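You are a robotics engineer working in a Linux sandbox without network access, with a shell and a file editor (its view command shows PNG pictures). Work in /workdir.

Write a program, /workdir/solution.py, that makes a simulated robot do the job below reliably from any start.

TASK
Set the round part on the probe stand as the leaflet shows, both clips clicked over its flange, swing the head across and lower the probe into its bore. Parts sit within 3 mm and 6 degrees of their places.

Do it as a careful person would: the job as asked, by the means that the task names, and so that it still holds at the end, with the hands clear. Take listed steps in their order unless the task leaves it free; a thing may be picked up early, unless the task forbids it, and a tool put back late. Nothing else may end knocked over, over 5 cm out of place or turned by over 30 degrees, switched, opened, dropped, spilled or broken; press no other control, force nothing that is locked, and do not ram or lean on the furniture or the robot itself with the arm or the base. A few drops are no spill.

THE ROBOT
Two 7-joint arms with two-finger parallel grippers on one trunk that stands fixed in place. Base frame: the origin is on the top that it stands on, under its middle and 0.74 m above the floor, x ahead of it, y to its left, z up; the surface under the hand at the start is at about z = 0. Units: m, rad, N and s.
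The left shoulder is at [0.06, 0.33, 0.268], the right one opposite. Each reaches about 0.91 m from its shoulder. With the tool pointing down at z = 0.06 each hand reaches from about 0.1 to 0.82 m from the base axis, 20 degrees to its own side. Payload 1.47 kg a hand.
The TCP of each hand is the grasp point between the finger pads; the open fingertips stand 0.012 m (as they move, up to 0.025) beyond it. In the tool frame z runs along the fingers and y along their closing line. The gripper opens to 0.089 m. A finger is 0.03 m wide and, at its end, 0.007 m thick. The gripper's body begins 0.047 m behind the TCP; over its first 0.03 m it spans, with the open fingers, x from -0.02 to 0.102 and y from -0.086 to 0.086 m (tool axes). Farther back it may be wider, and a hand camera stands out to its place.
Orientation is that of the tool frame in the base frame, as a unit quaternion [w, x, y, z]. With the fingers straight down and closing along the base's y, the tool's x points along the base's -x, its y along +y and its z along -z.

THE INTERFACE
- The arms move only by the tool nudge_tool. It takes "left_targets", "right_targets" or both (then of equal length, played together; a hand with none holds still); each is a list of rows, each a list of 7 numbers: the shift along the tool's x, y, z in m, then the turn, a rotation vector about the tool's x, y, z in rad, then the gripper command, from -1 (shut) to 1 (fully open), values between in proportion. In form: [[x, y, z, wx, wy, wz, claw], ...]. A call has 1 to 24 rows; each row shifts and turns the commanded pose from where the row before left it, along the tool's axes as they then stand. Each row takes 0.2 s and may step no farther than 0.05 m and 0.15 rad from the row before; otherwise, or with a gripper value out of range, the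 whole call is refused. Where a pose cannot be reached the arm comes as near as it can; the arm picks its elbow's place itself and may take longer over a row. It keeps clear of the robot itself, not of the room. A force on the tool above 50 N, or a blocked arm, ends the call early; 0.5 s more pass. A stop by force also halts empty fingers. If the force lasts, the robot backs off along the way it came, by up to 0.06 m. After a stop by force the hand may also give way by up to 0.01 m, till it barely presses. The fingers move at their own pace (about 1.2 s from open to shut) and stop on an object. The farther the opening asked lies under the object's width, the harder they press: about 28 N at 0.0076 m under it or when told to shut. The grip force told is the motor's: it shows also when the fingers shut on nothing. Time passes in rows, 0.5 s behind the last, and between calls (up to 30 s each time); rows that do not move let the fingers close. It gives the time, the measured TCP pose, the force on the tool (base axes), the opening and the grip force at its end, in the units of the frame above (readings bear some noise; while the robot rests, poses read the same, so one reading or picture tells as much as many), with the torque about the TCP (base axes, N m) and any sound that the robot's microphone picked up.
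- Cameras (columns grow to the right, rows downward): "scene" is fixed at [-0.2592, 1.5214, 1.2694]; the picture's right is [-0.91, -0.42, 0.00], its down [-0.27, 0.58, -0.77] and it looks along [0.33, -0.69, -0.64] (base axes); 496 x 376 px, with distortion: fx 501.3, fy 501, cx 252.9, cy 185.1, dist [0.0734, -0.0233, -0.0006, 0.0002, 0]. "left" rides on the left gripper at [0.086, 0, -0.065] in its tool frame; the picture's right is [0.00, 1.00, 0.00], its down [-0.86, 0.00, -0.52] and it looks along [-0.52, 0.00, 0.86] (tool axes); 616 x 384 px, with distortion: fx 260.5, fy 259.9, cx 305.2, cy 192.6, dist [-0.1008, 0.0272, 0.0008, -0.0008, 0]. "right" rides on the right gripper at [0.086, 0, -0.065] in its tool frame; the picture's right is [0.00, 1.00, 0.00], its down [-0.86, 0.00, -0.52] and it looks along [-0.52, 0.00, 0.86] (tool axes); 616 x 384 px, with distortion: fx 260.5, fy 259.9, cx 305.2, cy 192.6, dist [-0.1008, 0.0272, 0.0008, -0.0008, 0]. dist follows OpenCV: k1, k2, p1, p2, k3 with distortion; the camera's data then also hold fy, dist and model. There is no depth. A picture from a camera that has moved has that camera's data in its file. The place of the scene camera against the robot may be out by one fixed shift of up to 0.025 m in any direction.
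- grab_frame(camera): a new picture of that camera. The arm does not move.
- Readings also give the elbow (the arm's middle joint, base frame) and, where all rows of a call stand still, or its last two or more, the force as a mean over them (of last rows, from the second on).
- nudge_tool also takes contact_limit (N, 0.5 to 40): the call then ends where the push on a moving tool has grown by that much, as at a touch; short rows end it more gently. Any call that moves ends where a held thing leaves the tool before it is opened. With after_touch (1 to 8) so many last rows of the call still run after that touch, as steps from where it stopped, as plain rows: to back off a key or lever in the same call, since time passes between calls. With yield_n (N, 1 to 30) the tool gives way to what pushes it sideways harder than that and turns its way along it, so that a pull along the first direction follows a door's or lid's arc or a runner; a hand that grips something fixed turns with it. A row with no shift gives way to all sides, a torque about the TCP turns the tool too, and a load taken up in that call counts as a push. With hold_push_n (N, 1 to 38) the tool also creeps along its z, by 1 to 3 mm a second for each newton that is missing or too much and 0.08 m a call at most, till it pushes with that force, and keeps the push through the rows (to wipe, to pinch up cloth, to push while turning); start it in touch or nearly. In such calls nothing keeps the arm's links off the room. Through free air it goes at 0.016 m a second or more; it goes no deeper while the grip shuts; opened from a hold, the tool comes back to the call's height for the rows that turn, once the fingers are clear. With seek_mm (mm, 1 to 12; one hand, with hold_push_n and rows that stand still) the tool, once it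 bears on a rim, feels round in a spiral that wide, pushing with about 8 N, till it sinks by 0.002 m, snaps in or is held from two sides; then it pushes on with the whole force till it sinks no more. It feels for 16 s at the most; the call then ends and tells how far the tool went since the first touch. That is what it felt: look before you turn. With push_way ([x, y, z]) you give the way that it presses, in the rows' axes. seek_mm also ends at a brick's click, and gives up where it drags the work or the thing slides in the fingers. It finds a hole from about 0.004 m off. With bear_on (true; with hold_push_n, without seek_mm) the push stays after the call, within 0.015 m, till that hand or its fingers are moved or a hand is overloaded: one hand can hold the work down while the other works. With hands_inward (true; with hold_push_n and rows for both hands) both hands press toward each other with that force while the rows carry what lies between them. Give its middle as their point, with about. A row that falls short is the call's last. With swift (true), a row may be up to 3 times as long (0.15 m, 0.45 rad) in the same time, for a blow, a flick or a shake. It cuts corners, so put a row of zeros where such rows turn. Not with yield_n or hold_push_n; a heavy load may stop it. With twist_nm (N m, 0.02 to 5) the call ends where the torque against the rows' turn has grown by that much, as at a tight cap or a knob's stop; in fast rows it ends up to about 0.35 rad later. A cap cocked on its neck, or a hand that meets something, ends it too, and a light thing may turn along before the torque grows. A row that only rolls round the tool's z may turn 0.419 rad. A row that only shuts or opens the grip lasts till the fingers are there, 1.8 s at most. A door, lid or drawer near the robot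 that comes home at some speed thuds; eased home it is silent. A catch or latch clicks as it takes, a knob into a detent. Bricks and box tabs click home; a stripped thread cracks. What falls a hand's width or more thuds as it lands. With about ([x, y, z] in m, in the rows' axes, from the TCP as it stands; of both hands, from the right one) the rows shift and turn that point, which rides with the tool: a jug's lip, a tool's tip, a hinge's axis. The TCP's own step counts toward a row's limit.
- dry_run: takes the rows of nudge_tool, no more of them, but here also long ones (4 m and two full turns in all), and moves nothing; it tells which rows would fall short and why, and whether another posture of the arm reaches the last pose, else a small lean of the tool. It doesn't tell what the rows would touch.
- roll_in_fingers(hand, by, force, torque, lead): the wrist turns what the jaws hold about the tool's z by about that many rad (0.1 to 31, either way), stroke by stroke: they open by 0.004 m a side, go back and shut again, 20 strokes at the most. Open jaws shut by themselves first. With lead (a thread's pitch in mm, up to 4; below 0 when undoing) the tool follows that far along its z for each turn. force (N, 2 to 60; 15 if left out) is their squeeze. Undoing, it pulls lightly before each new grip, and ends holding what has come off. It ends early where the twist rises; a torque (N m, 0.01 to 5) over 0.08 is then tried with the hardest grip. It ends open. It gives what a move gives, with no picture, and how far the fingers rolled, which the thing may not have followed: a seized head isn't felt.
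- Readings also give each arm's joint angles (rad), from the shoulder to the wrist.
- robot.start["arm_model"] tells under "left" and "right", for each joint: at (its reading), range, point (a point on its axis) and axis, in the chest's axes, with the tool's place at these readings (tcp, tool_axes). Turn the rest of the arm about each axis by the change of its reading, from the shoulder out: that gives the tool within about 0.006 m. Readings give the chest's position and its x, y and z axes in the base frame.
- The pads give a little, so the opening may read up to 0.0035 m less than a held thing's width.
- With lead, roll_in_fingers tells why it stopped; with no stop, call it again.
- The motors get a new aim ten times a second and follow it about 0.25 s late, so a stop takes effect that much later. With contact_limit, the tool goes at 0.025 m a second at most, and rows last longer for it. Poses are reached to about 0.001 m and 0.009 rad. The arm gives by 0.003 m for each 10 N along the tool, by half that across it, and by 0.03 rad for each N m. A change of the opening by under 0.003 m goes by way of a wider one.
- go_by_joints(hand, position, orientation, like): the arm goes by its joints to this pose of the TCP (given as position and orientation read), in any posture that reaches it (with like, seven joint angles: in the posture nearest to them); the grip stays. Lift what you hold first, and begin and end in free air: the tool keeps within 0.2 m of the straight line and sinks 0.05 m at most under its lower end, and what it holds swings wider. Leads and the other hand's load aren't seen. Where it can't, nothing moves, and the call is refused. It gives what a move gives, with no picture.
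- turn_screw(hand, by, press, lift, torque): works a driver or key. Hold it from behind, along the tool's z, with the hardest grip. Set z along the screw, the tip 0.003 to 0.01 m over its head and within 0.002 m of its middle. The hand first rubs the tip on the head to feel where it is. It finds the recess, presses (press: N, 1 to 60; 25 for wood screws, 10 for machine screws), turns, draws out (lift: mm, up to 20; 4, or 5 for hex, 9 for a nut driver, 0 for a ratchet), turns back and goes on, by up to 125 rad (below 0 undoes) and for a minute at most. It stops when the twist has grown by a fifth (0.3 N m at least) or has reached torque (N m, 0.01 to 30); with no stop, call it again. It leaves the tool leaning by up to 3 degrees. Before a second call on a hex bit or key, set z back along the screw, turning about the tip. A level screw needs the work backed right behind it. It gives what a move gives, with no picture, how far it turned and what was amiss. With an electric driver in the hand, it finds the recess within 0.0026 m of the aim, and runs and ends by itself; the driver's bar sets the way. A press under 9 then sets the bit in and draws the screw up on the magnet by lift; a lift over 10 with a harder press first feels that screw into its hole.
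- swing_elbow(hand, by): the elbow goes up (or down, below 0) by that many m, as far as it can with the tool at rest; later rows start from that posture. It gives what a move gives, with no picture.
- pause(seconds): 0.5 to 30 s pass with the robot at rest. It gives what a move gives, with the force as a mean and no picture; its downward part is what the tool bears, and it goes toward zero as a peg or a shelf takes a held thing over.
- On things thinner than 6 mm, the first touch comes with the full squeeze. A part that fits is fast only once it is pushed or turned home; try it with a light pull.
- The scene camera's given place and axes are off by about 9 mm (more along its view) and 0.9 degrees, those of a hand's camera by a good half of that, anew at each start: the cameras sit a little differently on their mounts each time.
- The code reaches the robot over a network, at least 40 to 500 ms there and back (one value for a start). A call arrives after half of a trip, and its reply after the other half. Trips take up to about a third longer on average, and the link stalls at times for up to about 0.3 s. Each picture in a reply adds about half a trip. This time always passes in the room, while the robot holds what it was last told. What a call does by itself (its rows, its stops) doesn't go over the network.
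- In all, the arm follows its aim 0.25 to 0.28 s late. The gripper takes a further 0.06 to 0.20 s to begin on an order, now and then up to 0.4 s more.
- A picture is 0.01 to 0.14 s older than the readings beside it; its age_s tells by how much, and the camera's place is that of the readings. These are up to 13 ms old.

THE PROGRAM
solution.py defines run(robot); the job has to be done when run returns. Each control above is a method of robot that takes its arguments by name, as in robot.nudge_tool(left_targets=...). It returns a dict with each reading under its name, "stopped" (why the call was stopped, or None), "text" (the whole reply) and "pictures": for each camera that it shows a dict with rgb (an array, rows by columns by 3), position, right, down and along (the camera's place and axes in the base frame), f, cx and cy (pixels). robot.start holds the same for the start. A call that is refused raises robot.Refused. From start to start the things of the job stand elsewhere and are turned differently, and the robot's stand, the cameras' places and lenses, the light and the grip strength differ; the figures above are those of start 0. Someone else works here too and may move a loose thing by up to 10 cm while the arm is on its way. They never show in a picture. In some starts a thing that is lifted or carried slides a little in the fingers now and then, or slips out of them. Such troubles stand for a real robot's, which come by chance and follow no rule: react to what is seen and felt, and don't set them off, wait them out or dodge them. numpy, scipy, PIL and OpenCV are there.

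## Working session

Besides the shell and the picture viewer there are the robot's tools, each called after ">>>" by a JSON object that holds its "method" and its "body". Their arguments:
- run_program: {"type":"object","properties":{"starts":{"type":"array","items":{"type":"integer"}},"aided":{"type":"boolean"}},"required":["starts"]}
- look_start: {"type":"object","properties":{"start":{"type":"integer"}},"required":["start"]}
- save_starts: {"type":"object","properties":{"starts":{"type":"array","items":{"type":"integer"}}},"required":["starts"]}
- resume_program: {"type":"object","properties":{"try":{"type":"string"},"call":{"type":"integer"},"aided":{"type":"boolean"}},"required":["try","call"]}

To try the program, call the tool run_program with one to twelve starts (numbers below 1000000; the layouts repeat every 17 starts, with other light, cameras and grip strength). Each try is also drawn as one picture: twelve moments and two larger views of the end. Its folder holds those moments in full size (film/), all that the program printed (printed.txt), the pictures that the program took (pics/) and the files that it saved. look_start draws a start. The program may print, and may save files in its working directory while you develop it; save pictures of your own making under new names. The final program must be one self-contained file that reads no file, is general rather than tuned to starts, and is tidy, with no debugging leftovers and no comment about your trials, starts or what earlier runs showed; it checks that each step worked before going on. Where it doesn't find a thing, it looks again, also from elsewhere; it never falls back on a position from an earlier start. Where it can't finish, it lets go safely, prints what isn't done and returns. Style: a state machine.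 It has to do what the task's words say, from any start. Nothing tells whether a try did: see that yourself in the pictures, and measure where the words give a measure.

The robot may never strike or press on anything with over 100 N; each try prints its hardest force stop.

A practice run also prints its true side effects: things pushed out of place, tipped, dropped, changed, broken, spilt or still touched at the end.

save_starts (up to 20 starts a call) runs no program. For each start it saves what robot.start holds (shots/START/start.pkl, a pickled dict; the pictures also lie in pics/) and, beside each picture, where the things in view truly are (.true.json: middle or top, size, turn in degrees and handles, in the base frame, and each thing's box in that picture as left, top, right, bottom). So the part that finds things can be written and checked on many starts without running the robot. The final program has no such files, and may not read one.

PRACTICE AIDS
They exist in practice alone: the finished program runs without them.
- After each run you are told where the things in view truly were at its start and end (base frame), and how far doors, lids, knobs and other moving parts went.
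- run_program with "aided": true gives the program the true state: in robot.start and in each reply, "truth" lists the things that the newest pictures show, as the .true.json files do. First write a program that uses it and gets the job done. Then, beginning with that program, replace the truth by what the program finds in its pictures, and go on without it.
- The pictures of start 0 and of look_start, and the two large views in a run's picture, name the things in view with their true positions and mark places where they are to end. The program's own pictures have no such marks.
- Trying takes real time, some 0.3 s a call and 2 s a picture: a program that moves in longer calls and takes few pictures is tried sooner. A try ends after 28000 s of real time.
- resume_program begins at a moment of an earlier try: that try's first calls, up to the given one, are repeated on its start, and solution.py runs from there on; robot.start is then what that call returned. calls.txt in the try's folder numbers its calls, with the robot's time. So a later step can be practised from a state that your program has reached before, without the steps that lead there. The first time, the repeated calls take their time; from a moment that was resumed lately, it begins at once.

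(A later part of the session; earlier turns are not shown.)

```bash
cd /workdir; cat src/h_grasp.py
```

```text
# ---------------------------------------------------------------- choosing grips

SPINS = np.arange(24) * 15 * DEG
SLANTS = np.array([0, 30, -30, 55, -55, 78, -78]) * DEG


@dataclass
class Holds:
    """Tool poses in a thing's frame that pinch it (spins x holds), with each hold's tilt and how unsure it is."""
    kind: Kind
    width: float
    poses: np.ndarray
    tilts: np.ndarray
    costs: np.ndarray

    @property
    def wings(self):
        """The pieces that stand out beyond what is pinched."""
        return [piece for piece in self.kind.shape.pieces if length(piece.vertices[:, :2]).max() > self.width / 2 + MM]


def pinches(kind, waist, frames, steepest):
    """The holds on a waist in each of some frames, with the tool tilted by up to so many degrees from its axis."""
    tilts, across, along = (grid.ravel() for grid in np.meshgrid(
        np.arange(-steepest, min(steepest + 1, 180), 10) * DEG, np.arange(-24, 25, 3) * MM,
        np.arange(-12, 20, 1.5) * MM, indexing="ij"))
    width, (low, high) = 2 * waist.radii[0], waist.heights
    tip = fingertip(width)
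    offsets = np.stack([across, 0 * across, along - tip], 1)
    poses = shift(0, 0, (low + high) / 2) @ turn(1, np.pi + tilts) @ shift(offsets)
    line = apply(inverse(poses), np.linspace(low + MM, high - MM, 30)[:, None] * UP)
    inside = np.minimum(PAD_HALF_WIDTH - np.abs(line[..., 0]), tip - line[..., 2])
    bite = np.sqrt(ramp(inside, 0.5 * MM, 5 * MM)).mean(1) * (high - low - 2 * MM)
    keep = bite > 3 * MM
    costs = (7 * MM / bite[keep]) ** 2 + (4.5 * MM / bite[keep]) ** 6 + 0.3 * (across[keep] / PAD_HALF_WIDTH) ** 2
    return Holds(kind, width, frames[:, None] @ poses[keep], tilts[keep], costs)


def holds_round(thing, waist, steepest):
    """The holds all round a waist; on a lying thing most of them close about level."""
    nearly_level = np.array([-10, -5, 5, 10, 170, 175, 185, 190]) * DEG
    spins = SPINS if thing.is_upright else np.concatenate([SPINS, nearly_level]) + heading(thing.pose[2, :2])
    return pinches(thing.kind, waist, turn(2, spins), steepest)


def all_holds(thing):
    """The holds that will do to carry a thing as it stands or lies, be it by its two ends."""
    if thing.is_upright:
        return [holds_round(thing, thing.kind.waists[0], 90)]
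    half = thing.kind.shape.middle[2]
    ends = shift(0, 0, half) @ turn(2, heading(thing.pose[2, :2])) @ turn(0, np.array([-1, 1]) * np.pi / 2)
    return [*(holds_round(thing, waist, 180) for waist in thing.kind.waists),
            pinches(thing.kind, Round((-4, 4), half / MM), ends, 180)]


@dataclass
class Access:
    """One way for the hand to come to a thing or to its seat."""
    grip: np.ndarray        # the tool's pose there
    lift: np.ndarray        # the straight way from there into free air
    joints: np.ndarray      # the posture at the end of that way
    hold: np.ndarray        # the tool's pose in the thing's frame
    width: float
    opening: float


class Accesses:
    """All the ways to have the fingers on a thing at one pose, with a cost for each spin and hold.

    The fingertips are checked for all of them at once, the hand and the arm only for those that come into question.
    A thing that may drop into its seat is held higher by as much as keeps the fingertips off the rim.
    """

    DOUBT = 0.15            # the cost of each check that is still to be made

    def __init__(self, pilot, world, holds, pose, play, slants=SLANTS, depth=0.0, drop=0.0):
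        self.pilot, self.holds, self.slants, self.opening = pilot, holds, slants, holds.width + 2 * play
        self.others, self.outline = world, apply(pose, holds.kind.shape.vertices[::2])
        self.world = world.altered(added=[Thing(Kind("wings", Shape(*holds.wings)), pose)] if holds.wings else [])
        self.opened, self.shut = finger_spheres(self.opening, fine=True), finger_spheres(holds.width, fine=True)
        self.hand = hand_spheres(self.opening)
        self.grips, self.lifts = pose @ holds.poses, np.zeros(holds.poses.shape[:2] + (3,))
        self.checks = np.zeros(holds.poses.shape[:2], int)
        tips, open_tips = (part[(part[:, 3] < 2 * MM) & (np.abs(part[:, 0]) > 0.013)]
                           for part in (self.shut, self.opened))
        raised = np.clip(pose[2, 3] + depth + 3 * MM - lowest(self.grips, tips), 0, drop)
        self.grips[..., 2, 3] += raised
        above_table = np.minimum(2 * (lowest(self.grips, np.vstack([tips, open_tips])) - 0.4 * MM),
                                 lowest(self.grips, HAND_BODY) - 5 * MM)
        self.room = self.room_left(self.grips, np.minimum(above_table, 0.012), ((tips, MM),))
        lean = np.arccos(-self.grips[..., 2, 2].clip(-1, 1))
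        self.costs = 0.3 * (lean / (45 * DEG)) ** 2 + 100 * raised + self.tightness(self.room) + 3 * self.DOUBT
        self.costs += world.snag_costs(self.grips)

    @staticmethod
    def tightness(room):
        return np.where(room > 0, 1.2 * MM / (np.abs(room) + 0.4 * MM), np.inf)

    def room_left(self, grips, room, parts):
        """What is left of the room once some more parts of the hand, each with its berth, have been checked."""
        room = room.copy()
        for part, berth in parts:
            left = room > 0
            if left.any():
                room[left] = np.minimum(room[left], self.world.clearance(grips[left], part) - berth)
        return room

    def can_leave(self, lift):
        """Whether the thing comes no nearer to its neighbours on this way; out of a hole it must lead straight up."""
        room = self.others.distance(self.outline + np.linspace(0, 1, 7)[:, None, None] * lift, 0.01).min(1)
        return room.min() > min(room[0] - MM, 4 * MM) and (room[0] > -4 * MM or lift[2] > 0.99 * length(lift))

    def body_costs(self, group):
        """What it costs in addition to have room for the gripper's body."""
        grips, before = self.grips[group], self.room[group]
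        room = np.where(self.pilot.kinematics.hand_room(grips, self.hand) > MM, before, 0)
        self.room[group] = self.room_left(grips, room, ((HAND_BODY, 4 * MM),))
        return self.tightness(self.room[group]) - self.tightness(before)

    def way_costs(self, group):
        """What it costs in addition to have room for the fingers and a way out, in the plane between the pads."""
        grips = self.grips[group]
        room = self.room_left(grips, self.room[group], ((self.opened, MM), (self.shut, MM)))
        lifts, best = np.zeros((len(grips), 3)), np.full(len(grips), np.inf)
        level = np.cross(UP, grips[0, :3, 1])
        level /= length(level) + 1e-9
        for slant in self.slants:
            lift = np.cos(slant) * np.cross(grips[0, :3, 1], level) + np.sin(slant) * level
            lift, extra = lift * (0.045 + 0.02 * abs(np.sin(slant))), 0.3 * slant ** 2
            left = np.where(self.tightness(room) + extra < best, room, 0)
            if not (left > 0).any() or lift[2] < 0.01 or not self.can_leave(lift):
                continue
            left[self.pilot.kinematics.hand_room(shift(lift) @ grips, self.hand) < MM] = 0
            for share, berth in ((1, 7 * MM), (0.7, 4 * MM), (0.4, 4 * MM), (0.2, 4 * MM)):
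                left = self.room_left(shift(share * lift) @ grips, left, ((HAND_BODY, berth), (self.opened, MM)))
            costs = self.tightness(left) + extra
            lifts[costs < best], best = lift, np.minimum(costs, best)
        self.lifts[group] = lifts
        return best - self.tightness(self.room[group])

    def checked(self, spin, hold):
        """The access, if all has been checked for it; otherwise one more check is made, for it and its like."""
        grip, lift, done = self.grips[spin, hold], self.lifts[spin, hold], self.checks[spin, hold]
        alike = (self.holds.tilts == self.holds.tilts[hold]) & (self.checks[spin] == done)
        alike &= np.isfinite(self.costs[spin])
        if done == 0:
            costs = self.body_costs((spin, alike))
        elif done == 1:
            alike &= length(self.grips[spin, :, :3, 3] - grip[:3, 3]) < 8 * MM
            costs = self.way_costs((spin, alike))
        else:
            posture = self.pilot.posture([shift(lift) @ grip, grip], self.hand)
            if posture and done > 2:
                return Access(grip, lift, posture[1], self.holds.poses[spin, hold], self.holds.width, self.opening)
            costs = max(posture[0] - 0.5, 0) if posture else np.inf
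        self.costs[spin, alike] += costs - self.DOUBT
        self.checks[spin, alike] += 1
        return None

    def best(self):
        """The cheapest access, if there is any."""
        while np.isfinite(self.costs.min()):
            access = self.checked(*np.unravel_index(self.costs.argmin(), self.costs.shape))
            if access:
                return access
        return None


def accesses_to(seat, pilot, world, holds):
    """A thing goes straight down into a hole; onto the table it may come at a slant."""
    return Accesses(pilot, world, holds, seat.pose, 3 * MM, SLANTS[:1] if seat.depth else SLANTS, seat.depth, seat.drop)


@dataclass
class Transfer:
    cost: float
    pick: Access
    put: Access
    goal: Seat


def best_transfer(picks, puts, goal, limit):
    """The cheapest pair of accesses with one hold; None if there is none under the limit."""
    best, tried = None, np.zeros(picks.costs.shape, bool)
    while True:
        totals = picks.costs + (puts.costs.min(0) if goal.any_spin else puts.costs) + picks.holds.costs
        totals[tried] = np.inf
        spin, hold = np.unravel_index(totals.argmin(), totals.shape)
        if not totals[spin, hold] < limit:
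            return best
        pick = picks.checked(spin, hold)
        put = pick and puts.checked(puts.costs[:, hold].argmin() if goal.any_spin else spin, hold)
        if put:
            tried[spin] |= picks.holds.tilts == picks.holds.tilts[hold]
            contortion = np.square(pick.joints - put.joints)[:6 if goal.any_spin else 7].sum()
            cost = totals[spin, hold] + 0.1 * max(contortion - 5, 0)
            if cost < limit:
                best, limit = Transfer(cost, pick, replace(put, hold=pick.hold), goal), cost


class Planner:
    """Chooses the next move of a thing: to its seat, upright into the holder, or to a better place on the table."""

    LIMIT, FAIR, HOLDER_TOLL, TABLE_TOLL = 16.0, 5.0, 0.7, 1.0

    def __init__(self, pilot, thing, seat, play):
        self.pilot, self.world, self.thing, self.play = pilot, pilot.world.altered([thing]), thing, play
        self.holds = holds_round(thing, thing.kind.waists[0], 90)
        goals = [(0.0, seat)]
        if thing.kind.anchor and not thing.is_upright:
            goals += [(self.HOLDER_TOLL, hole) for holder in self.world.things if holder.kind is HOLDER
                      for hole in holes_of(holder, thing.kind) if not any(map(hole.is_taken_by, self.world.things))]
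        self.goals = [(toll, goal, accesses_to(goal, pilot, self.world, self.holds)) for toll, goal in goals]

    def picks(self, holds, pose):
        return Accesses(self.pilot, self.world, holds, pose, self.play)

    def best(self):
        direct = self.onward(self.thing.pose, self.LIMIT)
        if direct and direct.cost < self.FAIR:
            return direct
        if not self.thing.kind.anchor and not self.thing.is_upright:
            return direct or self.righting()
        return self.detour(direct.cost - self.TABLE_TOLL) or direct if direct else self.detour()

    def onward(self, pose, limit):
        """The best transfer from a pose into a hole."""
        picks, best = self.picks(self.holds, pose), None
        for toll, goal, puts in self.goals:
            transfer = best_transfer(picks, puts, goal, limit - toll)
            if transfer:
                limit = transfer.cost = transfer.cost + toll
                best = transfer
        return best

    def askew(self, holds, skews):
        """A lying pin may be taken askew: it turns as the fingers close."""
        thing = self.thing
        for skew in np.outer(skews, [DEG, -DEG]).ravel() if thing.kind is PIN and not thing.is_upright else ():
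            pose = shift(thing.middle) @ turn(2, skew) @ shift(-thing.middle) @ thing.pose
            picks = Accesses(self.pilot, self.world, holds, pose, self.play + 8 * MM * abs(skew))
            picks.costs += 1 + 3 * abs(skew)
            yield picks

    def all_picks(self):
        """All the ways to take the thing up; the last resort is askew by its ends."""
        holds = all_holds(self.thing)
        picks = [*(self.picks(each, self.thing.pose) for each in holds), *self.askew(self.holds, (12, 24))]
        return list(filter(Accesses.best, picks)) or list(filter(Accesses.best, self.askew(holds[-1], (5, 10))))

    def open_spots(self):
        """A few open places on the table that the arm reaches with ease."""
        spots = self.world.clutter.ground[::2, ::2].reshape(-1, 3)
        low, high = (self.world.distance(spots + z * UP, 0.16) for z in (0.015, 0.16))
        reach = length(spots - self.pilot.kinematics.base[:3, 3])
        costs = (3 * ramp(low, 0.08, 0.04) + 2 * ramp(high, 0.16, 0.06) + 3 * ramp(reach, 0.3, 0.16)
                 + 3 * ramp(reach, 0.42, 0.56) + 2 * length(spots - self.thing.middle))
        costs[low < self.thing.kind.shape.reach + 0.008] = np.inf
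        for _ in range(3):
            if np.isfinite(costs.min()):
                yield spots[costs.argmin()]
                costs[length(spots - spots[costs.argmin()]) < 0.08] = np.inf

    def resting_places(self):
        """Seats on the table with the thing lying as it does now, its top end more or less toward the arm."""
        thing = self.thing
        centred = shift(-thing.middle * [1, 1, 0]) @ thing.pose
        for spot in self.open_spots():
            if thing.is_upright and thing.kind.is_round:
                yield Seat("the table", thing.kind, shift(spot) @ centred)
                continue
            toward_arm = heading(self.pilot.kinematics.base[:3, 3] - spot) - heading(thing.pose[:3, 2])
            for aside in np.array([0, 45, -45, 90, -90]) * DEG:
                yield Seat("the table", thing.kind, shift(spot) @ turn(2, toward_arm + aside) @ centred, any_spin=False)

    def detour(self, limit=1.5 * LIMIT):
        """The best transfer to a place on the table from which there is a good way on."""
        picks, best = self.all_picks(), None
        for goal in self.resting_places() if picks else ():
            onward = self.onward(goal.pose, min(limit - 1.5, self.LIMIT))
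            for accesses in picks if onward else ():
                puts = accesses_to(goal, self.pilot, self.world, accesses.holds)
                transfer = best_transfer(accesses, puts, goal, limit - onward.cost)
                if transfer:
                    best, limit = transfer, transfer.cost + onward.cost
            if best and limit < best.cost + self.FAIR:
                break
        return best

    def righting(self):
        """A flat thing that has tipped is set down flat, or on its rim so that it tips flat, or first on its side."""
        kind, picks, best, limit = self.thing.kind, self.all_picks(), None, self.LIMIT
        for tilt in np.array([0, 40, 124]) * DEG:
            if best or np.cos(tilt + 15 * DEG) < self.thing.pose[2, 2]:
                break
            for spot, way, accesses in itertools.product(self.open_spots(), SPINS[::3], picks):
                pose = shift(spot) @ turn(2, way) @ turn(1, tilt)
                goal = Seat("the table", kind, shift(0, 0, -apply(pose, kind.shape.vertices)[:, 2].min()) @ pose)
                puts = accesses_to(goal, self.pilot, self.world, accesses.holds)
                transfer = best_transfer(accesses, puts, goal, limit)
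                if transfer:
                    best, limit = transfer, transfer.cost
        return best


def access_from_above(pilot, thing, waist, way, play):
    """A grip on a waist from above with which the hand can follow the thing through some poses."""
    width, lift, (low, high) = 2 * waist.radii[0], 0.045 * UP, waist.heights
    world, opening, options = pilot.world.altered([thing]), width + 2 * play, []
    hand = np.vstack([HAND_BODY, finger_spheres(opening, fine=True), finger_spheres(width, fine=True)])
    for bite in np.linspace(min(high - low - 3 * MM, 0.017), 5 * MM, 4):
        for spin in SPINS:
            hold = shift(waist.at + (high - bite + fingertip(width)) * UP) @ turn(2, spin) @ turn(1, np.pi)
            grips = np.array([shift(lift) @ way[0], *way, shift(lift) @ way[-1]]) @ hold
            posture = world.clearance(grips, hand).min() > play / 2 and pilot.posture(grips, hand_spheres(opening))
            if posture:
                access = Access(grips[1], lift, posture[1], hold, width, opening)
                options.append((posture[0] + 0.3 * abs(np.cos(spin)), access))
        if options:
            return min(options, key=lambda option: option[0])[1]
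    raise NoWay(f"the hand cannot get at the {thing.kind.name} from above")


class Pushes:
    """The ways to push a thing that the fingers cannot take, with their shut tips, to where it lies more open."""

    STEPS = np.arange(0, 0.125, 0.01)

    def __init__(self, pilot, thing):
        self.pilot, self.thing, self.world = pilot, thing, pilot.world.altered([thing])
        self.outline = apply(thing.pose, thing.kind.shape.vertices)
        self.blade = finger_spheres(0, fine=True)
        leans = [(0, 0), *itertools.product(SPINS[::3], (15 * DEG, 30 * DEG, 45 * DEG))]
        self.attitudes = np.array([turn(2, way) @ turn(1, np.pi + lean) @ turn(2, way + spin)
                                   for way, lean in leans for spin in SPINS[::3]])

    def crowding(self, way):
        """How hemmed in the thing is at each step of a push; infinite from where it would more than graze something."""
        moves = self.STEPS[:, None] * way
        room = self.world.distance(self.outline + moves[:, None], 0.03).min(1)
        reach = length((self.thing.middle + moves - self.pilot.kinematics.base[:3, 3])[:, :2])
        overhead = self.world.distance(self.thing.middle + moves + 0.12 * UP, 0.12)
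        costs = 4 * (ramp(room, 0.025, 0) + ramp(overhead, 0.1, 0) + ramp(reach, 0.2, 0.08) + ramp(reach, 0.42, 0.6))
        is_free = room > min(room[0], 2 * MM) - 2 * MM - 0.08 * self.STEPS
        return np.where(np.logical_and.accumulate(is_free), costs, np.inf)

    def starts(self, frame):
        """Tool poses with the tips just behind the thing, seen along a frame's x, and how unsure each is."""
        outline, tips = apply(inverse(frame), self.outline), apply(self.attitudes, self.blade[:, :3])
        radii, floor = self.blade[:, 3], outline[:, 2].min() + 2 * MM
        z = floor - lowest(self.attitudes, self.blade)
        over_floor = tips[..., 2] - radii + z[:, None] - floor
        x = outline[:, 0].min() - 3 * MM - np.where(over_floor < 0.012, tips[..., 0] + radii, -1).max(1)
        left, right = (np.where(over_floor < 4 * MM, side * tips[..., 1], -1).max(1) for side in (1, -1))
        aside = np.linspace(-0.85, 0.85, 7)[:, None]
        y = (right - left + aside * (right + left)) / 2
        poses = frame @ shift(np.stack(np.broadcast_arrays(x, y, z), -1)) @ self.attitudes
        costs = 4 * MM / ((1 - np.abs(aside)) * (right + left) / 2 + MM) + 2 * (1 + self.attitudes[:, 2, 2])
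        return poses.reshape(-1, 4, 4), costs.ravel()

    def access(self, frame, move):
        """The best start for one push: (cost, access) or None."""
        poses, costs = self.starts(frame)
        moves, room = shift(np.linspace(0, 1, int(length(move) / 0.015) + 2)[:, None] * move), np.full(len(poses), 0.01)
        for station, (part, berth) in itertools.product(moves, ((HAND_BODY, 4 * MM), (self.blade, MM))):
            left = room > 0
            if left.any():
                there = station @ poses[left]
                room[left] = np.min([room[left], self.world.clearance(there, part) - berth,
                                     self.pilot.kinematics.hand_room(there, part) - MM], 0)
        costs, back = costs + Accesses.tightness(room) + self.world.snag_costs(poses), shift(0, 0, -0.045)
        for k in np.argsort(costs)[:min(np.isfinite(costs).sum(), 25)]:
            way = np.array([poses[k] @ back, *(moves @ poses[k]), moves[-1] @ poses[k] @ back])
            if self.world.clearance(way[[0, -1]], hand_spheres(0)).min() > 3 * MM:
                posture = self.pilot.posture(way, hand_spheres(0))
                if posture:
                    return costs[k] + posture[0], Access(way[1], (way[0] - way[1])[:3, 3], posture[1], None, 0, 0)
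        return None

    def best(self):
        """The access for the best push and the move that follows it, or None."""
        frames = shift(self.thing.middle) @ turn(2, np.arange(72) * 5 * DEG)
        crowding = np.array([self.crowding(frame[:3, 0]) for frame in frames])
        costs = np.where((crowding < crowding[:, :1] - 0.1) & (self.STEPS > 0.015), crowding + 10 * self.STEPS, np.inf)
        best, limit = None, crowding[0, 0] + 5
        while costs.min() < limit - 1.5:
            way, step = np.unravel_index(costs.argmin(), costs.shape)
            move = self.STEPS[step] * frames[way, :3, 0]
            found = self.access(frames[way], move)
            if found and costs[way, step] + found[0] < limit:
                best, limit = (found[1], move), costs[way, step] + found[0]
            costs[way, step // 2 + 1:] = np.inf
        return best
```

```bash
cd /workdir; cat src/i_fitter.py; cat src/c_things.py
```

```text
# ---------------------------------------------------------------- handling

class Fitter:
    """Takes hold of things and puts them into seats, checking by sight, touch and sound."""

    TOUCH = 4.0     # the force of a first contact
    PUSH = 8.0      # the force for feeling a thing into its hole
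    DRAG = 13.0     # the most for anything that slides

    def __init__(self, pilot, lookout):
        self.pilot, self.lookout, self.arm, self.world = pilot, lookout, pilot.arm, pilot.world
        self.thing = None       # what the fingers hold
        self.in_hand = None     # its pose in the tool's frame
        self.as_seen = None     # that pose as the hand camera makes it out
        self.access = None      # how the hand came to where it works now
        self.attempt = None     # the last access that it set out for
        self.width = 0.0

    @property
    def held_pose(self):
        return self.arm.pose @ self.in_hand

    @property
    def has_hold(self):
        return -4 * MM < self.arm.gap - self.width < 2 * MM

    def check_hold(self):
        if not self.has_hold:
            raise Setback(f"the {self.thing.kind.name} has left the fingers")

    def loaded_hand(self):
        """The hand with what it holds, as spheres."""
        shape = self.thing.kind.shape
        load = np.insert(apply(self.in_hand, shape.core[::2]), 3, 0.4 * shape.reach, 1)
        return np.vstack([hand_spheres(self.arm.gap), load])

    def take(self, thing, access):
        """Close the fingers on a thing."""
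        self.attempt = access
        self.arm.grip(access.opening)
        self.pilot.travel(access.joints, hand_spheres(access.opening))
        if is_gone(thing, [self.lookout.snap()]):
            raise Setback(f"the {thing.kind.name} has been moved")
        self.access, self.width = access, access.width
        self.arm.slide(access.grip, 0.01, contact_limit=self.TOUCH)
        lag = (access.grip - self.arm.pose)[:3, 3]
        if length(lag) > 2.5 * MM:
            raise Setback(f"the fingers touched something on their way to the {thing.kind.name}")
        if length(lag) > 0.6 * MM:
            self.arm.slide(shift(0.7 * lag) @ self.arm.aim, contact_limit=self.TOUCH)
        self.arm.grip(0)
        if not self.has_hold:
            raise Setback(f"the fingers did not close on the {thing.kind.name}")

    def withdraw(self):
        """Leave the place of the last grip the way the hand came."""
        lift, done = self.access.lift, self.arm.aim[:3, 3] - self.access.grip[:3, 3]
        rest = lift * max(1 - done @ lift / (lift @ lift), 0)
        if not self.arm.slide(shift(rest) @ self.arm.aim, contact_limit=self.DRAG):
            raise Setback("the hand is caught, or has lost its load")
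        self.access = None

    def let_go(self):
        """Open the fingers where they are and leave."""
        self.arm.grip(self.access.opening)
        self.thing = None
        self.withdraw()

    def pick(self, thing, access):
        self.take(thing, access)
        self.thing, self.in_hand = thing, inverse(access.hold)
        self.in_hand[[0, 2], 3] += difference(self.arm.pose, access.grip)[[0, 2]]
        self.as_seen = self.see_load(self.in_hand)
        self.world.things.remove(thing)
        self.withdraw()
        self.check_hold()

    def see_load(self, guess):
        """The held thing's pose in the tool's frame, by the hand camera.  If it has slid, then most likely downward."""
        kind, picture, pose = self.thing.kind, self.lookout.snap(), self.arm.pose @ guess
        closing, down = guess[1, :3], -pose[2, :3]
        down = down - (down @ closing) * closing
        play = block_diag(np.array([down * 4, np.cross(down, closing) * 1.5, closing * 0.5]) * MM,
                          np.outer([4 * DEG, 0, 0], closing))
        near, far = (fit(kind, pose, [picture], reaches, play, tethered=True)
                     for reaches in ((3, 2, 2, 1.5), (12, 8, 5, 3, 2, 1.5)))
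        has_slid_far = picture.support(kind, far) > picture.support(kind, near) + 0.15
        return inverse(self.arm.pose) @ (far if has_slid_far else near)

    def note_slide(self):
        """Look whether the thing sits in the fingers as it did, and take note if it does not."""
        seen, core = self.see_load(self.as_seen), self.thing.kind.shape.core
        if length(apply(seen, core) - apply(self.as_seen, core)).max() > 2 * MM:
            self.in_hand, self.as_seen = seen @ inverse(self.as_seen) @ self.in_hand, seen

    def access_with_load(self, seat):
        poses = turn(2, SPINS if seat.any_spin else [0])[:, None] @ inverse(self.in_hand)
        holds = Holds(seat.kind, self.width, poses, np.zeros(1), np.zeros(1))
        access = accesses_to(seat, self.pilot, self.world, holds).best()
        return access and replace(access, hold=inverse(self.in_hand))

    def adapted(self, seat, access):
        """The access for the thing as it now sits in the fingers; if it has tipped too far, it goes in as it is."""
        goal, foot = access.grip @ inverse(access.hold), seat.kind.shape.pieces[0].vertices.mean(0)
        grip = goal @ inverse(self.in_hand)
        if length(difference(grip, access.grip)[3:]) > 5 * DEG:
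            other = self.access_with_load(seat)
            if other:
                return other
            grip = shift(apply(goal, foot) - apply(access.grip @ self.in_hand, foot)) @ access.grip
        return replace(access, grip=grip, hold=inverse(self.in_hand))

    def carry(self, seat, access):
        """Bring the held thing over its seat; gives the access that fits it there."""
        for _ in range(3):
            joints = access.joints
            self.pilot.travel(joints, self.loaded_hand())
            self.check_hold()
            self.note_slide()
            access = self.adapted(seat, access)
            if access.joints is joints:
                return access
        raise Setback(f"the {seat.kind.name} keeps sliding in the fingers")

    def put(self, seat, planned):
        """Set the held thing into a seat and let go of it."""
        self.attempt = planned
        self.access = self.carry(seat, self.access_with_load(seat) or planned)
        grip, lift = self.access.grip, self.access.lift
        drop = (grip @ self.in_hand)[2, 3] - seat.pose[2, 3]
        if seat.clicks:
            self.arm.last_sound = None
        self.arm.slide(shift(lift) @ grip, contact_limit=self.TOUCH)
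        if self.arm.slide(shift(lift * (seat.depth - drop + 5 * MM) / lift[2]) @ grip, contact_limit=self.TOUCH):
            lag = (self.arm.aim - self.arm.pose)[:2, 3].clip(-MM, MM)
            self.arm.slide(shift(*lag, -2.5 * MM) @ grip, 0.004, contact_limit=self.TOUCH)
        self.check_hold()
        if seat.depth:
            self.work_in(seat, min(drop + (4 if seat.clicks else 2) * MM, seat.depth - 1.75 * MM))
        if seat.clicks:
            self.click_home()
        self.thing.pose = shift(0, 0, seat.pose[2, 3] - self.held_pose[2, 3]) @ self.held_pose
        self.world.things.append(self.thing)
        self.let_go()

    def work_in(self, seat, highest):
        """A thing that stands too high, on a rim, is pressed and then felt into its hole."""
        for force, options in ((6.0, {}), (self.PUSH, {"seek_mm": 4})):
            if self.held_pose[2, 3] > seat.pose[2, 3] + highest and not (seat.clicks and self.has_clicked):
                self.arm.press(force, **options)
        self.check_hold()
        if seat.kind.anchor and self.held_pose[2, 3] > seat.pose[2, 3] + max(highest, seat.depth - 4 * MM):
            raise Setback(f"the {seat.kind.name} does not go into its hole")

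    @property
    def has_clicked(self):
        return self.arm.last_sound == "snap"

    def click_home(self):
        """Press the clip right home, harder each time, until it has been heard to snap in."""
        for force in (7.0, 10.0, self.DRAG):
            self.arm.press(force)
            if self.has_clicked:
                return
        raise Setback("the clip does not click home")

    def set_down(self):
        """With nowhere to take it, lower the held thing until it rests on what is under it."""
        over = self.arm.aim
        self.arm.slide(shift(0, 0, -lowest(over, self.loaded_hand()) - 0.01) @ over, contact_limit=self.TOUCH)
        self.arm.grip(self.width + 8 * MM)
        self.thing = None
        self.arm.slide(over, contact_limit=self.DRAG)

    def shove(self, thing, access, move):
        """Push a thing along with the tips of the shut fingers, as far as it goes."""
        self.attempt = access
        self.arm.grip(0)
        self.pilot.travel(access.joints, hand_spheres(0))
        self.access = access
        if not self.arm.slide(access.grip, 0.01, contact_limit=self.TOUCH):
            raise Setback(f"the fingers touched something on their way to the {thing.kind.name}")
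        self.arm.slide(shift(move) @ access.grip, 0.005, contact_limit=self.TOUCH)
        thing.pose = shift((self.arm.aim - access.grip)[:3, 3]) @ thing.pose
        self.access = replace(access, grip=self.arm.aim)
        self.withdraw()

    def lead(self, thing, waist, way, play, clicks=False):
        """Take a thing from above and lead it, without lifting it, through some poses or as far as it goes."""
        self.take(thing, access_from_above(self.pilot, thing, waist, way[::4], play))
        hold = inverse(thing.pose) @ self.arm.pose
        self.arm.follow(way[1:] @ hold, contact_limit=self.DRAG)
        if clicks:
            self.click_home()
        self.access = replace(self.access, grip=self.arm.pose)
        thing.pose = self.arm.pose @ inverse(hold)
        self.let_go()


# ---------------------------------------------------------------- the things of the job

@dataclass(eq=False)
class Kind:
    """What a thing of the job looks like and where the fingers take it.  Its z axis is its own upright."""
    name: str
    shape: Shape
    hint: dict = None       # colour: points round the anchor that show it, however the thing is turned
    samples: dict = None    # colour: points of the thing's own frame that show it
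    marks: tuple = ()       # flat circles that show from above
    underside: tuple = ()   # flat circles that are all there is to see from below
    anchor: float = 0.0     # height of a point on the axis; things that may lie any way have one
    waists: tuple = ()      # the pieces that the fingers can take; only the first will do for seating it
    is_round: bool = False
    count: int = 1
    sure: float = 0.5       # look-alikes do not fit the pictures as well as this


@dataclass(eq=False)
class Thing:
    kind: Kind
    pose: np.ndarray
    quality: float = 1.0    # how well it fitted the pictures
    troubles: int = 0       # how often it could not be moved as planned

    @property
    def middle(self):
        return self.pose[:3, :3] @ self.kind.shape.middle + self.pose[:3, 3]

    def distance(self, points, horizon=0.08):
        return self.kind.shape.distance(self.pose, points, horizon)

    @property
    def is_upright(self):
        return self.pose[2, 2] > np.cos(15 * DEG)

    @property
    def is_sure(self):
        return self.quality > self.kind.sure

    def overlaps(self, other):
        return (other.distance(apply(self.pose, self.kind.shape.core)) < 0).any()


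def rings(*rows):
    """Points on circles given as (radius in mm, height in mm, count)."""
    return np.vstack([circle(radius * MM, z * MM, count) for radius, z, count in rows])


def lattice(xs, ys, zs):
    return np.array(list(itertools.product(xs, ys, zs))) * MM


def ball(radius):
    """A middle and six points round it, at a radius in mm."""
    return np.vstack([np.zeros(3), np.eye(3), -np.eye(3)]) * radius * MM


def mark(radius, z, colour, at=(0, 0)):
    return Round((z, z), radius, colour, at)


STAGE_TOP, RECESS_FLOOR, HOLDER_TOP, PEG_LENGTH = 0.040, 0.035, 0.020, 0.012
PIN_HOLES = ((35.6, 0), (-25.2, 25.2), (-25.2, -25.2))
SOCKETS = ((0, 50), (0, -50))
HOLDER_HOLES = ((-29.5, -46), (-29.5, 0), (-29.5, 46), (36.4, -30), (36.4, 30))

STAND = Kind(
    "stand",
    Shape(Box((-54, -66, 20), (54, 66, 40)), Box((-67, -76, 0), (80, 76, 20)), Box((80, -68, 0), (110, 68, 20)),
          Box((110, -55, 0), (140, 55, 20)), Box((140, -42, 0), (166, 42, 20)), Round((20, 36), 32, at=(122, 0)),
          Round((36, 237), 24, at=(122, 0)), Round((113, 128), 30, at=(122, 0))),
    hint={"pale": rings((13, 35, 8)), "slate": rings((42, 40, 12))},
    samples={"pale": np.vstack([rings((18, 35, 8)), lattice([72], [-62, -35, 35, 62], [20])]),
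             "slate": np.vstack([lattice([-48, 48], [-45, -20, 20, 45], [40]), lattice([-25, 25], [-60, 60], [40])]),
             "dark": np.array([(*at, 40) for at in PIN_HOLES + SOCKETS]) * MM},
    marks=(mark(22, 34.8, "pale"), mark(27, 40, "dark"), *(mark(4.6, 40, "dark", at) for at in PIN_HOLES),
           *(mark(6.65, 40, "pale", at) for at in SOCKETS), *(mark(4.4, 40, "dark", at) for at in SOCKETS),
           *(mark(3, 40, "pale", at) for at in itertools.product((-45, 45), (-57, 57)))))

COLUMN, KNOB = shift(0.122, 0, 0), Round((223, 251), 15, "dark", at=(0, 122))
PARKED, ASIDE, FAR_ASIDE, ACROSS, STROKE = 0.0, 40 * DEG, 70 * DEG, 90 * DEG, 0.050
HEAD = Kind(
    "head",
    Shape(Box((-27, -27, 176), (27, 27, 228)), Box((-13, 25, 186), (13, 100, 218)),
          Box((-70, 96, 183), (24, 146, 224), "pale"), Box((-70, 96, 177), (24, 148, 226)),
          Round((137, 177), 25, at=(-42, 122)), Round((135, 177), 9, at=(0, 122)), Round((112, 135), 3, at=(0, 122)),
          Round((226, 252), 15, at=(0, 122))),
    samples={"pale": lattice([-63, -45, -28], [101, 122, 143], [226]),
             "dark": rings((10, 250, 8)) + KNOB.at, "slate": lattice([-8, 8], [40, 60, 80], [218])},
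    marks=(KNOB,))

HOLDER = Kind(
    "holder", Shape(Box((-52, -65, 0), (52, 65, 20), "dark")),
    hint={"dark": rings((20, 20, 6), (45, 20, 12)), "table": rings((95, 0, 12))},
    samples={"dark": lattice([-47, 0, 47], [-60, -20, 20, 60], [20]),
             "table": np.vstack([lattice([-60, 60], [-45, 0, 45], [10]), lattice([-35, 0, 35], [-73, 73], [10])]),
             "pit": np.array([(*at, 20) for at in HOLDER_HOLES]) * MM},
    marks=tuple(mark(5, 20, "dark", at) for at in HOLDER_HOLES), sure=0.3)

GLASS_RING = Round((0, 14), 26, "dark")
GLASS_LOOK = {"dark": rings((24.2, 13, 16)), "glass": rings((8, 14, 4), (17, 14, 8)), "light": rings((36, 7, 8))}
GLASS = Kind("glass insert", Shape(GLASS_RING), GLASS_LOOK, GLASS_LOOK, marks=(mark(22.3, 14, "light"),),
             waists=(GLASS_RING,), is_round=True)

FLANGE, BOSS = Round((0, 8), 29), Round((8, 24), 18.3, "pale")
PART_LOOK = {"pale": rings((25.5, 8, 12), (14, 24, 8)), "dull": rings((36, 4, 12))}
PART = Kind("round part", Shape(FLANGE, mark(29, 8, "pale"), BOSS), PART_LOOK, PART_LOOK,
            marks=(mark(18.3, 24, "pale"), mark(10, 24, "dark")), underside=(mark(29, 0, "pale"), mark(10, 0, "dark")),
            waists=(BOSS, FLANGE), is_round=True)

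PIN_BODY = Round((12, 30), 6, "brass")
PIN = Kind("centring pin", Shape(Round((0, 12), 4, "brass"), PIN_BODY, Round((30, 37), (6, 3.5), "brass")),
           hint={"brass": ball(4)},
           samples={"brass": rings((2.5, 1.5, 4), (2.5, 7, 3), (4.5, 14, 5), (4.5, 21, 5), (4.5, 29, 5), (2, 35.5, 4))},
           anchor=0.021, waists=(PIN_BODY,), is_round=True, count=3)

SHANK, CAP = Round((12, 30), 6.25, "steel"), Round((33, 48), 8, "red")
CLIP = Kind("clip", Shape(Round((0, 12), 4, "steel"), SHANK, Box((-6, -6, 30), (27, 6, 33), "red"), CAP),
            hint={"red": ball(6)},
            samples={"red": np.vstack([rings((6.5, 35, 6), (6.5, 46.5, 6)),
                                       lattice([13, 19, 25], [-4.5, 4.5], [31.5])]),
                     "other": rings((2.5, 1.5, 3), (2.5, 7, 3), (4.5, 14, 4), (4.5, 22, 4))},
            anchor=0.040, waists=(CAP, SHANK), count=2, sure=0.38)


@dataclass(eq=False)
class Seat:
    """A place for a thing to go."""
    name: str
    kind: Kind
    pose: np.ndarray
    depth: float = 0.0      # how far above its place the thing may meet a rim
    drop: float = 0.0       # how much of that depth it may slide down by itself
    any_spin: bool = True
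    clicks: bool = False
    slack: float = 3 * MM   # how far aside the thing may be seen to sit
    leeway: float = 1.0     # on that slack and on the spin; it grows whenever the thing has to be adjusted
    thing: Thing = None     # what has been seen to sit in it

    def nearest(self, pose):
        """The seat's pose, spun like the given one where the spin is free."""
        return self.pose @ turn(2, heading((inverse(self.pose) @ pose)[:3, 0]) * self.any_spin)

    def is_near(self, pose, aside=7 * MM, spin=60 * DEG):
        """Whether a pose is down and level in the seat, and no farther aside or spun than given."""
        middle = shift(self.kind.shape.middle * UP)
        off = difference(self.nearest(pose) @ middle, pose @ middle)
        is_down = -2.5 * MM < off[2] < 1.5 * MM and length(off[3:5]) < 4.5 * DEG
        return is_down and length(off[:2]) < aside and abs(off[5]) < spin

    def is_met_by(self, pose, leeway=1.0):
        return self.is_near(pose, leeway * self.leeway * self.slack, leeway * self.leeway * 2.5 * DEG)

    def is_taken_by(self, thing):
        return thing.distance(apply(self.pose, [[0, 0, self.depth + 5 * MM]]))[0] < 3 * MM


def holes_of(holder, kind):
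    return [Seat("the holder", kind, holder.pose @ shift(x * MM, y * MM, HOLDER_TOP - PEG_LENGTH), PEG_LENGTH, 6 * MM)
            for x, y in HOLDER_HOLES]


def leaflet(stand):
    """The seats on the stand, in the order in which the leaflet fills them."""
    def on_stage(at, z):
        return stand @ shift(at[0] * MM, at[1] * MM, z)

    floor = STAGE_TOP - PEG_LENGTH
    glass = Seat("the glass insert", GLASS, on_stage((0, 0), RECESS_FLOOR), STAGE_TOP - RECESS_FLOOR, 4 * MM)
    pins = [Seat(f"centring pin {number}", PIN, on_stage(at, floor), PEG_LENGTH, 6 * MM)
            for number, at in enumerate(PIN_HOLES, 1)]
    part = Seat("the round part", PART, on_stage((0, 0), RECESS_FLOOR + 0.014), 0.016, slack=1.6 * MM)
    clips = [Seat(f"the {side} clip", CLIP, on_stage(at, floor) @ turn(2, heading(-np.array(at))), PEG_LENGTH,
                  any_spin=False, clicks=True) for side, at in zip(("left", "right"), SOCKETS)]
    return [glass, *pins, part, *clips]
```

```bash
cd /workdir; head -3 runs/049_start139/calls.txt | cut -c1-300; grep -n -i "left the tool\|stopped" runs/049_start139/calls.txt | cut -c1-220 | tail -12; tail -5 runs/049_start139/calls.txt | cut -c1-200; echo; grep -n -i "left the tool" runs/049_start144/calls.txt | cut -c1-220 | tail; tail -3 runs/049_start144/calls.txt | cut -c1-200; ls runs/049_start144/pics | tail -40 | tr '\n' ' '; ls dev; cat dev/off.py | head -80
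```

```text
1 1.9 s nudge_tool
2 3.5 s nudge_tool
3 8.2 s go_by_joints
832 1855.6 s go_by_joints
833 1857.5 s go_by_joints
834 1859.8 s go_by_joints
835 1862.1 s go_by_joints
836 1862.7 s grab_frame

581 1305.8 s go_by_joints
582 1308.0 s go_by_joints
583 1308.8 s grab_frame
571_left.json 571_left.png 576_left.json 576_left.png 580_left.json 580_left.png 583_left.json 583_left.png 585_left.json 585_left.png 588_left.json 588_left.png 591_left.json 591_left.png 594_left.json 594_left.png 598_left.json 598_left.png 602_left.json 602_left.png 607_left.json 607_left.png 610_left.json 610_left.png 612_left.json 612_left.png 615_left.json 615_left.png 618_left.json 618_left.png 623_left.json 623_left.png 626_left.json 626_left.png 630_left.json 630_left.png 636_left.json 636_left.png 639_left.json 639_left.png ba.py
bench.py
bench0.py
berth.py
collect1.py
collect2.py
corr0.npy
crop.py
dbg.py
drop.py
events.py
fallen.py
held.py
holdset.py
holdtest.py
hook.py
kin0.py
lib0.py
load.py
maps.py
meas.py
mklay.py
mos.py
o.sh
off.py
partacc.py
phys1.py
physlib.py
plan0.py
plan1.py
probe.py
probe2.py
probe3.py
recal.py
refus.py
refus2.py
res.py
routes.py
show.py
sub.py
survey.py
trace.py
truths.py
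view.py
w4.pkl
why.py
x.py
exec(open('/workdir/dev/load.py').read())
_d=describe
exec(open('/workdir/dev/trace.py').read())
class Fake:
    class Refused(Exception): pass
    calls=0
    def note(s,*a): print('#',*[round(float(x),2) if isinstance(x,np.floating) else x for x in a])
def offline(run,call):
    d=pickle.load(open(f'/workdir/runs/{run}/s{call:03d}.pkl','rb')); r=Fake(); r.start=dict(d['start'])
    job=TracedJob(r); job.restore(d); setq(job,d['joints']); return job
def setq(job,q):
    T=KIN.frames(q)[0,6]; job.arm.reply={**job.arm.reply,'left_joint angles':q,'left_position':T[:3,3],'left_orientation':np.roll(Rotation.from_matrix(T[:3,:3]).as_quat(),1)}
def pics(run,ks,job): return load([f'/workdir/runs/{run}/v{k:03d}.pkl' for k in ks],job.lookout.camera)
def last(run,i=-1): return int(sorted(glob.glob(f'/workdir/runs/{run}/s[0-9]*.pkl'))[i][-7:-4])
SURVEYS=[r.split('/')[-1] for r in sorted(glob.glob('/workdir/runs/02[12]_*')) if glob.glob(r+'/s0*.pkl')]
def truthof(P,name):
    L={}
    for p in P:
        for t in (p.truth['things'] if isinstance(p.truth,dict) else p.truth or []):
            if t['name']==name: L[tuple(np.round(t['centre'][:2],2))]=t
    return list(L.values())
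def layout(k):
    d=pickle.load(open(f'/workdir/lay/s{k:03d}.pkl','rb')); r=Fake(); r.start=dict(d['start'])
    job=TracedJob(r); job.restore(d); setq(job,np.array([-.5,-.5,.1,2.2,0,1.4,1.])); return job
LAYOUTS=[int(f[-7:-4]) for f in sorted(glob.glob('/workdir/lay/s*.pkl'))]

def raw(run):
    f=open(f'/workdir/runs/{run}/raw.pkl','rb'); out={}
    try:
        while True: c=pickle.load(f); out[c[0]]=c[1:]
    except EOFError: return out
def poseof(r):
    T=shift(r['left_position']); T[:3,:3]=Rotation.from_quat(np.roll(r['left_orientation'],-1)).as_matrix(); return T
```

View /workdir/runs/049_start144/film.png

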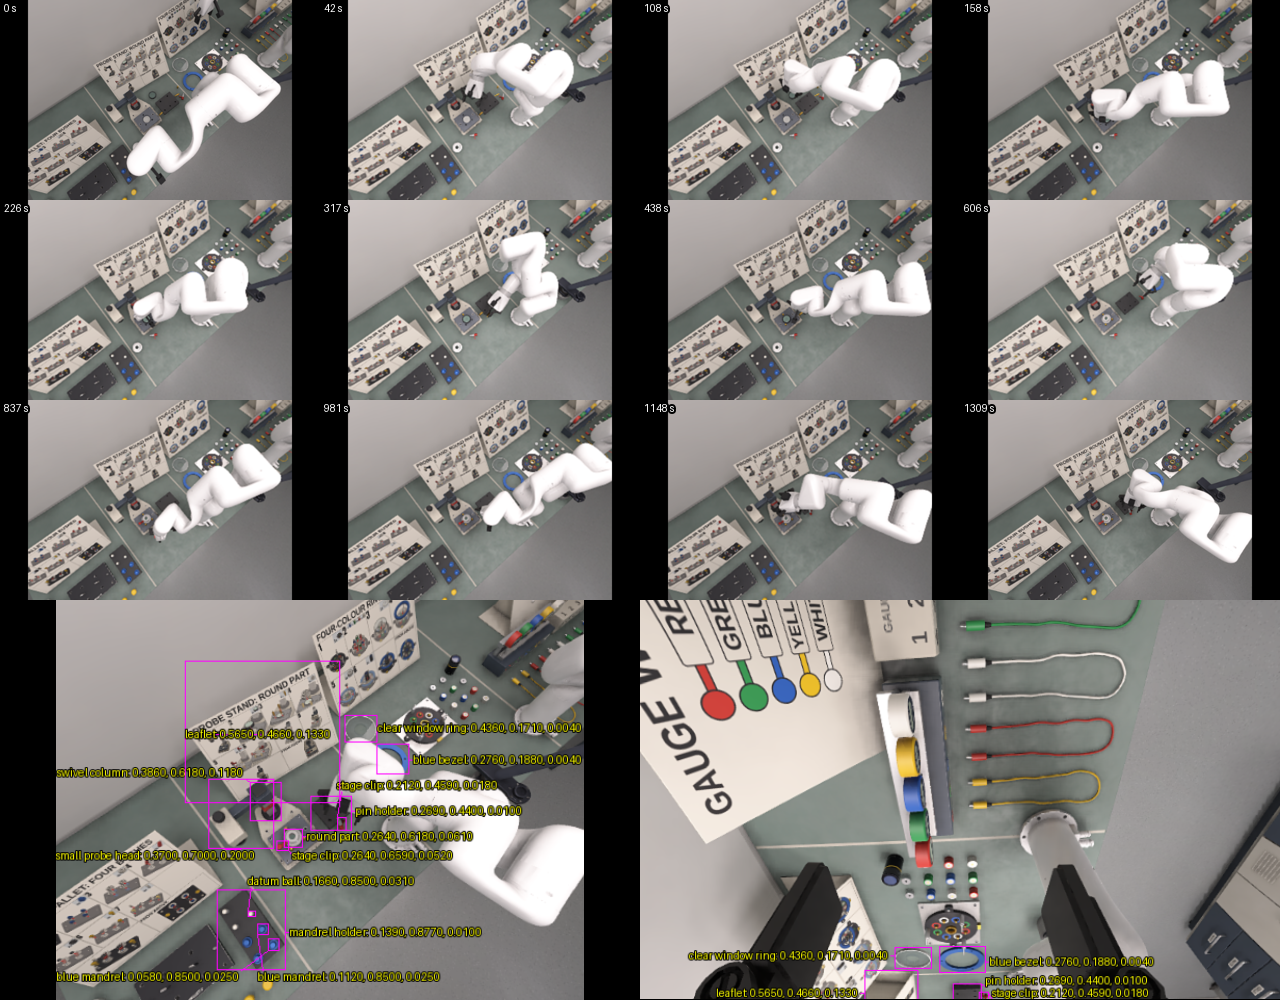

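```bash
cd /workdir; cat dev/hook.py; cat dev/load.py; cat dev/res.py; python - <<'E'
import cv2,glob,numpy as np
for s in (139,144):
    fs=sorted(glob.glob(f'/workdir/runs/049_start{s}/pics/*_left.png'))
    print(s,[f.split('/')[-1][:3] for f in fs[-45:]])
    ims=[cv2.imread(f) for f in fs[-6:]]
    cv2.imwrite(f'/tmp/m{s}.png',np.vstack([np.hstack(ims[:2]),np.hstack(ims[2:4]),np.hstack(ims[4:])]))
E
```

```text
# ---- development hook
import pickle,time
np.set_printoptions(precision=3,suppress=True,linewidth=190)
DESC=1
def describe(t):
    R=t.pose[:3,:3]; return f"{t.kind.name} q{t.quality:.2f} mid {(t.middle*1e3).round(1)} tilt {np.arccos(R[2,2].clip(-1,1))/DEG:.1f} axis {heading(R[:,2])/DEG:.0f} x {heading(R[:,0])/DEG:.0f}/{np.arcsin(R[2,0].clip(-1,1))/DEG:.0f}"
class Proxy:
    def __init__(s,robot):
        s._r=robot; s.start=robot.start; s.state=robot.start; s.n=0; s.calls=0; s.log=open('log.txt','w'); s.raw=open('raw.pkl','wb'); s.truth=robot.start.get('truth')
    def __getattr__(s,name):
        f=getattr(s._r,name)
        if name=='Refused': return f
        def call(**kw):
            try: r=f(**kw); s.calls+=1
            except s._r.Refused as e: print(s.calls,name,'REFUSED',e,np.round(kw.get('like',0),2),file=s.log); raise
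            if name!='grab_frame': pickle.dump((s.calls,name,kw,{k:v for k,v in r.items() if k.startswith('left') or k in('t','text')}),s.raw); s.raw.flush()
            if name=='grab_frame':
                p=dict(r['pictures'][kw['camera']]); p['rgb']=cv2.imencode('.png',p['rgb'][:,:,::-1])[1]; s.truth=r.get('truth')
                pickle.dump(dict(pic=p,state={k:v for k,v in s.state.items() if k not in('pictures','truth')},truth=r.get('truth')),open(f'v{s.n:03d}.pkl','wb')); print(f'{s.calls} PIC v{s.n:03d}',file=s.log); s.n+=1
            elif 'left_position' in r:
                s.state=r; notes=[l for l in r['text'].split('\n') if l and not re.match(r't:|stops so far|right|chest|left joints|left_(position|orientation|contact_force|torque|finger_gap|gripper_force|joint angles|elbow|mean force)',l)]
                if name=='go_by_joints' and kw['hand']=='left':
                    dq=np.abs(np.array(kw['like'])-r['left_joint angles']).max(); notes.append(np.round(r['left_joint angles'],1))
                    if dq>0.2: notes+=['POSTURE',np.round(kw['like'],1)]
                rows=kw.get('left_targets'); what=name if rows is None else f"nudge{len(rows)} {(np.sum(rows,0)[:3]*1e3).round(1)} c{rows[-1][6]:.2f} "+str({k:(np.round(v,2).tolist()) for k,v in kw.items() if k!='left_targets'} or '')
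                print(s.calls,f"t{r['t']}",what,'->',(np.array(r['left_position'])*1e3).round(1),'F',r['left_contact_force'],'gap',round(r['left_finger_gap']*1e3,1),r['left_gripper_force'],*[n.replace('(left hand): the force on the tool changed by as much as was asked; the commanded pose now lies on the row\'s line, as far along as the tool got','touch') if isinstance(n,str) else n for n in notes],file=s.log)
            s.log.flush(); return r
        return call
    def note(s,*a): print('#',*[round(float(x),2) if isinstance(x,np.floating) else x for x in a],file=s.log); s.log.flush()
import glob,pickle,time,sys
for _f in sorted(glob.glob('/workdir/src/*.py')): exec(compile(open(_f).read(),_f,'exec'))
np.set_printoptions(precision=3,suppress=True,linewidth=190)
S0=_S=pickle.load(open('/workdir/shots/0/start.pkl','rb'))
KIN=Kinematics(_S['arm_model']['left'],_S['chest position'])
def load(files,camera=None):
    out=[]
    for f in files:
        d=pickle.load(open(f,"rb"))
        if d["pic"]["rgb"].ndim<3: d["pic"]["rgb"]=cv2.imdecode(d["pic"]["rgb"],1)[:,:,::-1].copy()
        st=d['state']; camera=camera or Camera(d['pic'])
        T=shift(st['left_position']); T[:3,:3]=Rotation.from_quat(np.roll(st['left_orientation'],-1)).as_matrix()
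        fs=finger_spheres(st['left_finger_gap']); c,r=KIN.link_spheres(KIN.frames(np.array(st['left_joint angles'])))
        p=Picture(camera,d['pic'],np.vstack([np.c_[apply(T,fs[:,:3]),fs[:,3]],np.c_[c[0],r]])); p.name=f.split('/')[-1][:-4]; p.tool=T; p.truth=d.get('truth'); p.state=st; out.append(p)
    return out
def describe(t):
    R=t.pose[:3,:3]; return f"{t.kind.name} q{t.quality:.2f} mid {(t.middle*1e3).round(1)} tilt {np.arccos(R[2,2].clip(-1,1))/DEG:.1f} axis {heading(R[:,2])/DEG:.0f} x {heading(R[:,0])/DEG:.0f}/{np.arcsin(R[2,0].clip(-1,1))/DEG:.0f}"
def draw(p,things,scale=2,around=None,half=50):
    im=cv2.resize(p.rgb[:,:,::-1].astype(np.uint8),None,fx=scale,fy=scale,interpolation=cv2.INTER_CUBIC)
    for t in things:
        pts,n,seen,ok=p.edges(t.kind,t.pose,2.5)
        for uv,o in zip(p.project(apply(t.pose,pts)),ok): cv2.circle(im,tuple(((uv+.5)*scale*16-8).astype(int).tolist()),12,(255,255,0) if o else (255,0,255),-1,cv2.LINE_AA,4)
    if around is not None:
        c=((p.project(around).clip(-999,1999)+.5)*scale).astype(int); h=half*scale
        im=cv2.getRectSubPix(im,(2*h,2*h),(float(c[0]),float(c[1])))
    return im
def sheet(ims,n,out='/workdir/pics/a.png'):
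    h=max(i.shape[0] for i in ims);w=max(i.shape[1] for i in ims)
    ims=[cv2.copyMakeBorder(i,0,h-i.shape[0],0,w-i.shape[1],0) for i in ims]
    while len(ims)%n: ims.append(ims[0]*0)
    cv2.imwrite(out,np.vstack([np.hstack(ims[i:i+n]) for i in range(0,len(ims),n)]))
def loadrun(run):
    P=load(sorted(glob.glob(f'/workdir/runs/{run}/v*.pkl'))); cam=P[0].camera; cam.learn_table(P[:4])
    cam.correction,sp=pickle.load(open(f'/workdir/runs/{run}/calib.pkl','rb')); return P,Thing(STAND,sp)
RESUME=[('046_start132',662),('046_start137',467)]
_restore=TracedJob.restore
def restore(s,d):
    s.arm.last_sound='snap'; return _restore(s,d)
TracedJob.restore=restore
_check=Job.check
def check(s):
    _check(s); return None
Job.check=check
139 ['611', '616', '620', '622', '625', '631', '637', '643', '647', '658', '661', '665', '671', '676', '680', '692', '699', '704', '710', '716', '729', '734', '739', '744', '749', '767', '772', '777', '783', '788', '805', '809', '814', '823', '829', '848', '855', '860', '864', '868', '881', '886', '891', '898', '903']
144 ['480', '484', '491', '495', '498', '500', '503', '506', '508', '512', '519', '522', '526', '531', '534', '537', '541', '544', '548', '553', '557', '559', '562', '565', '568', '571', '576', '580', '583', '585', '588', '591', '594', '598', '602', '607', '610', '612', '615', '618', '623', '626', '630', '636', '639']
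```

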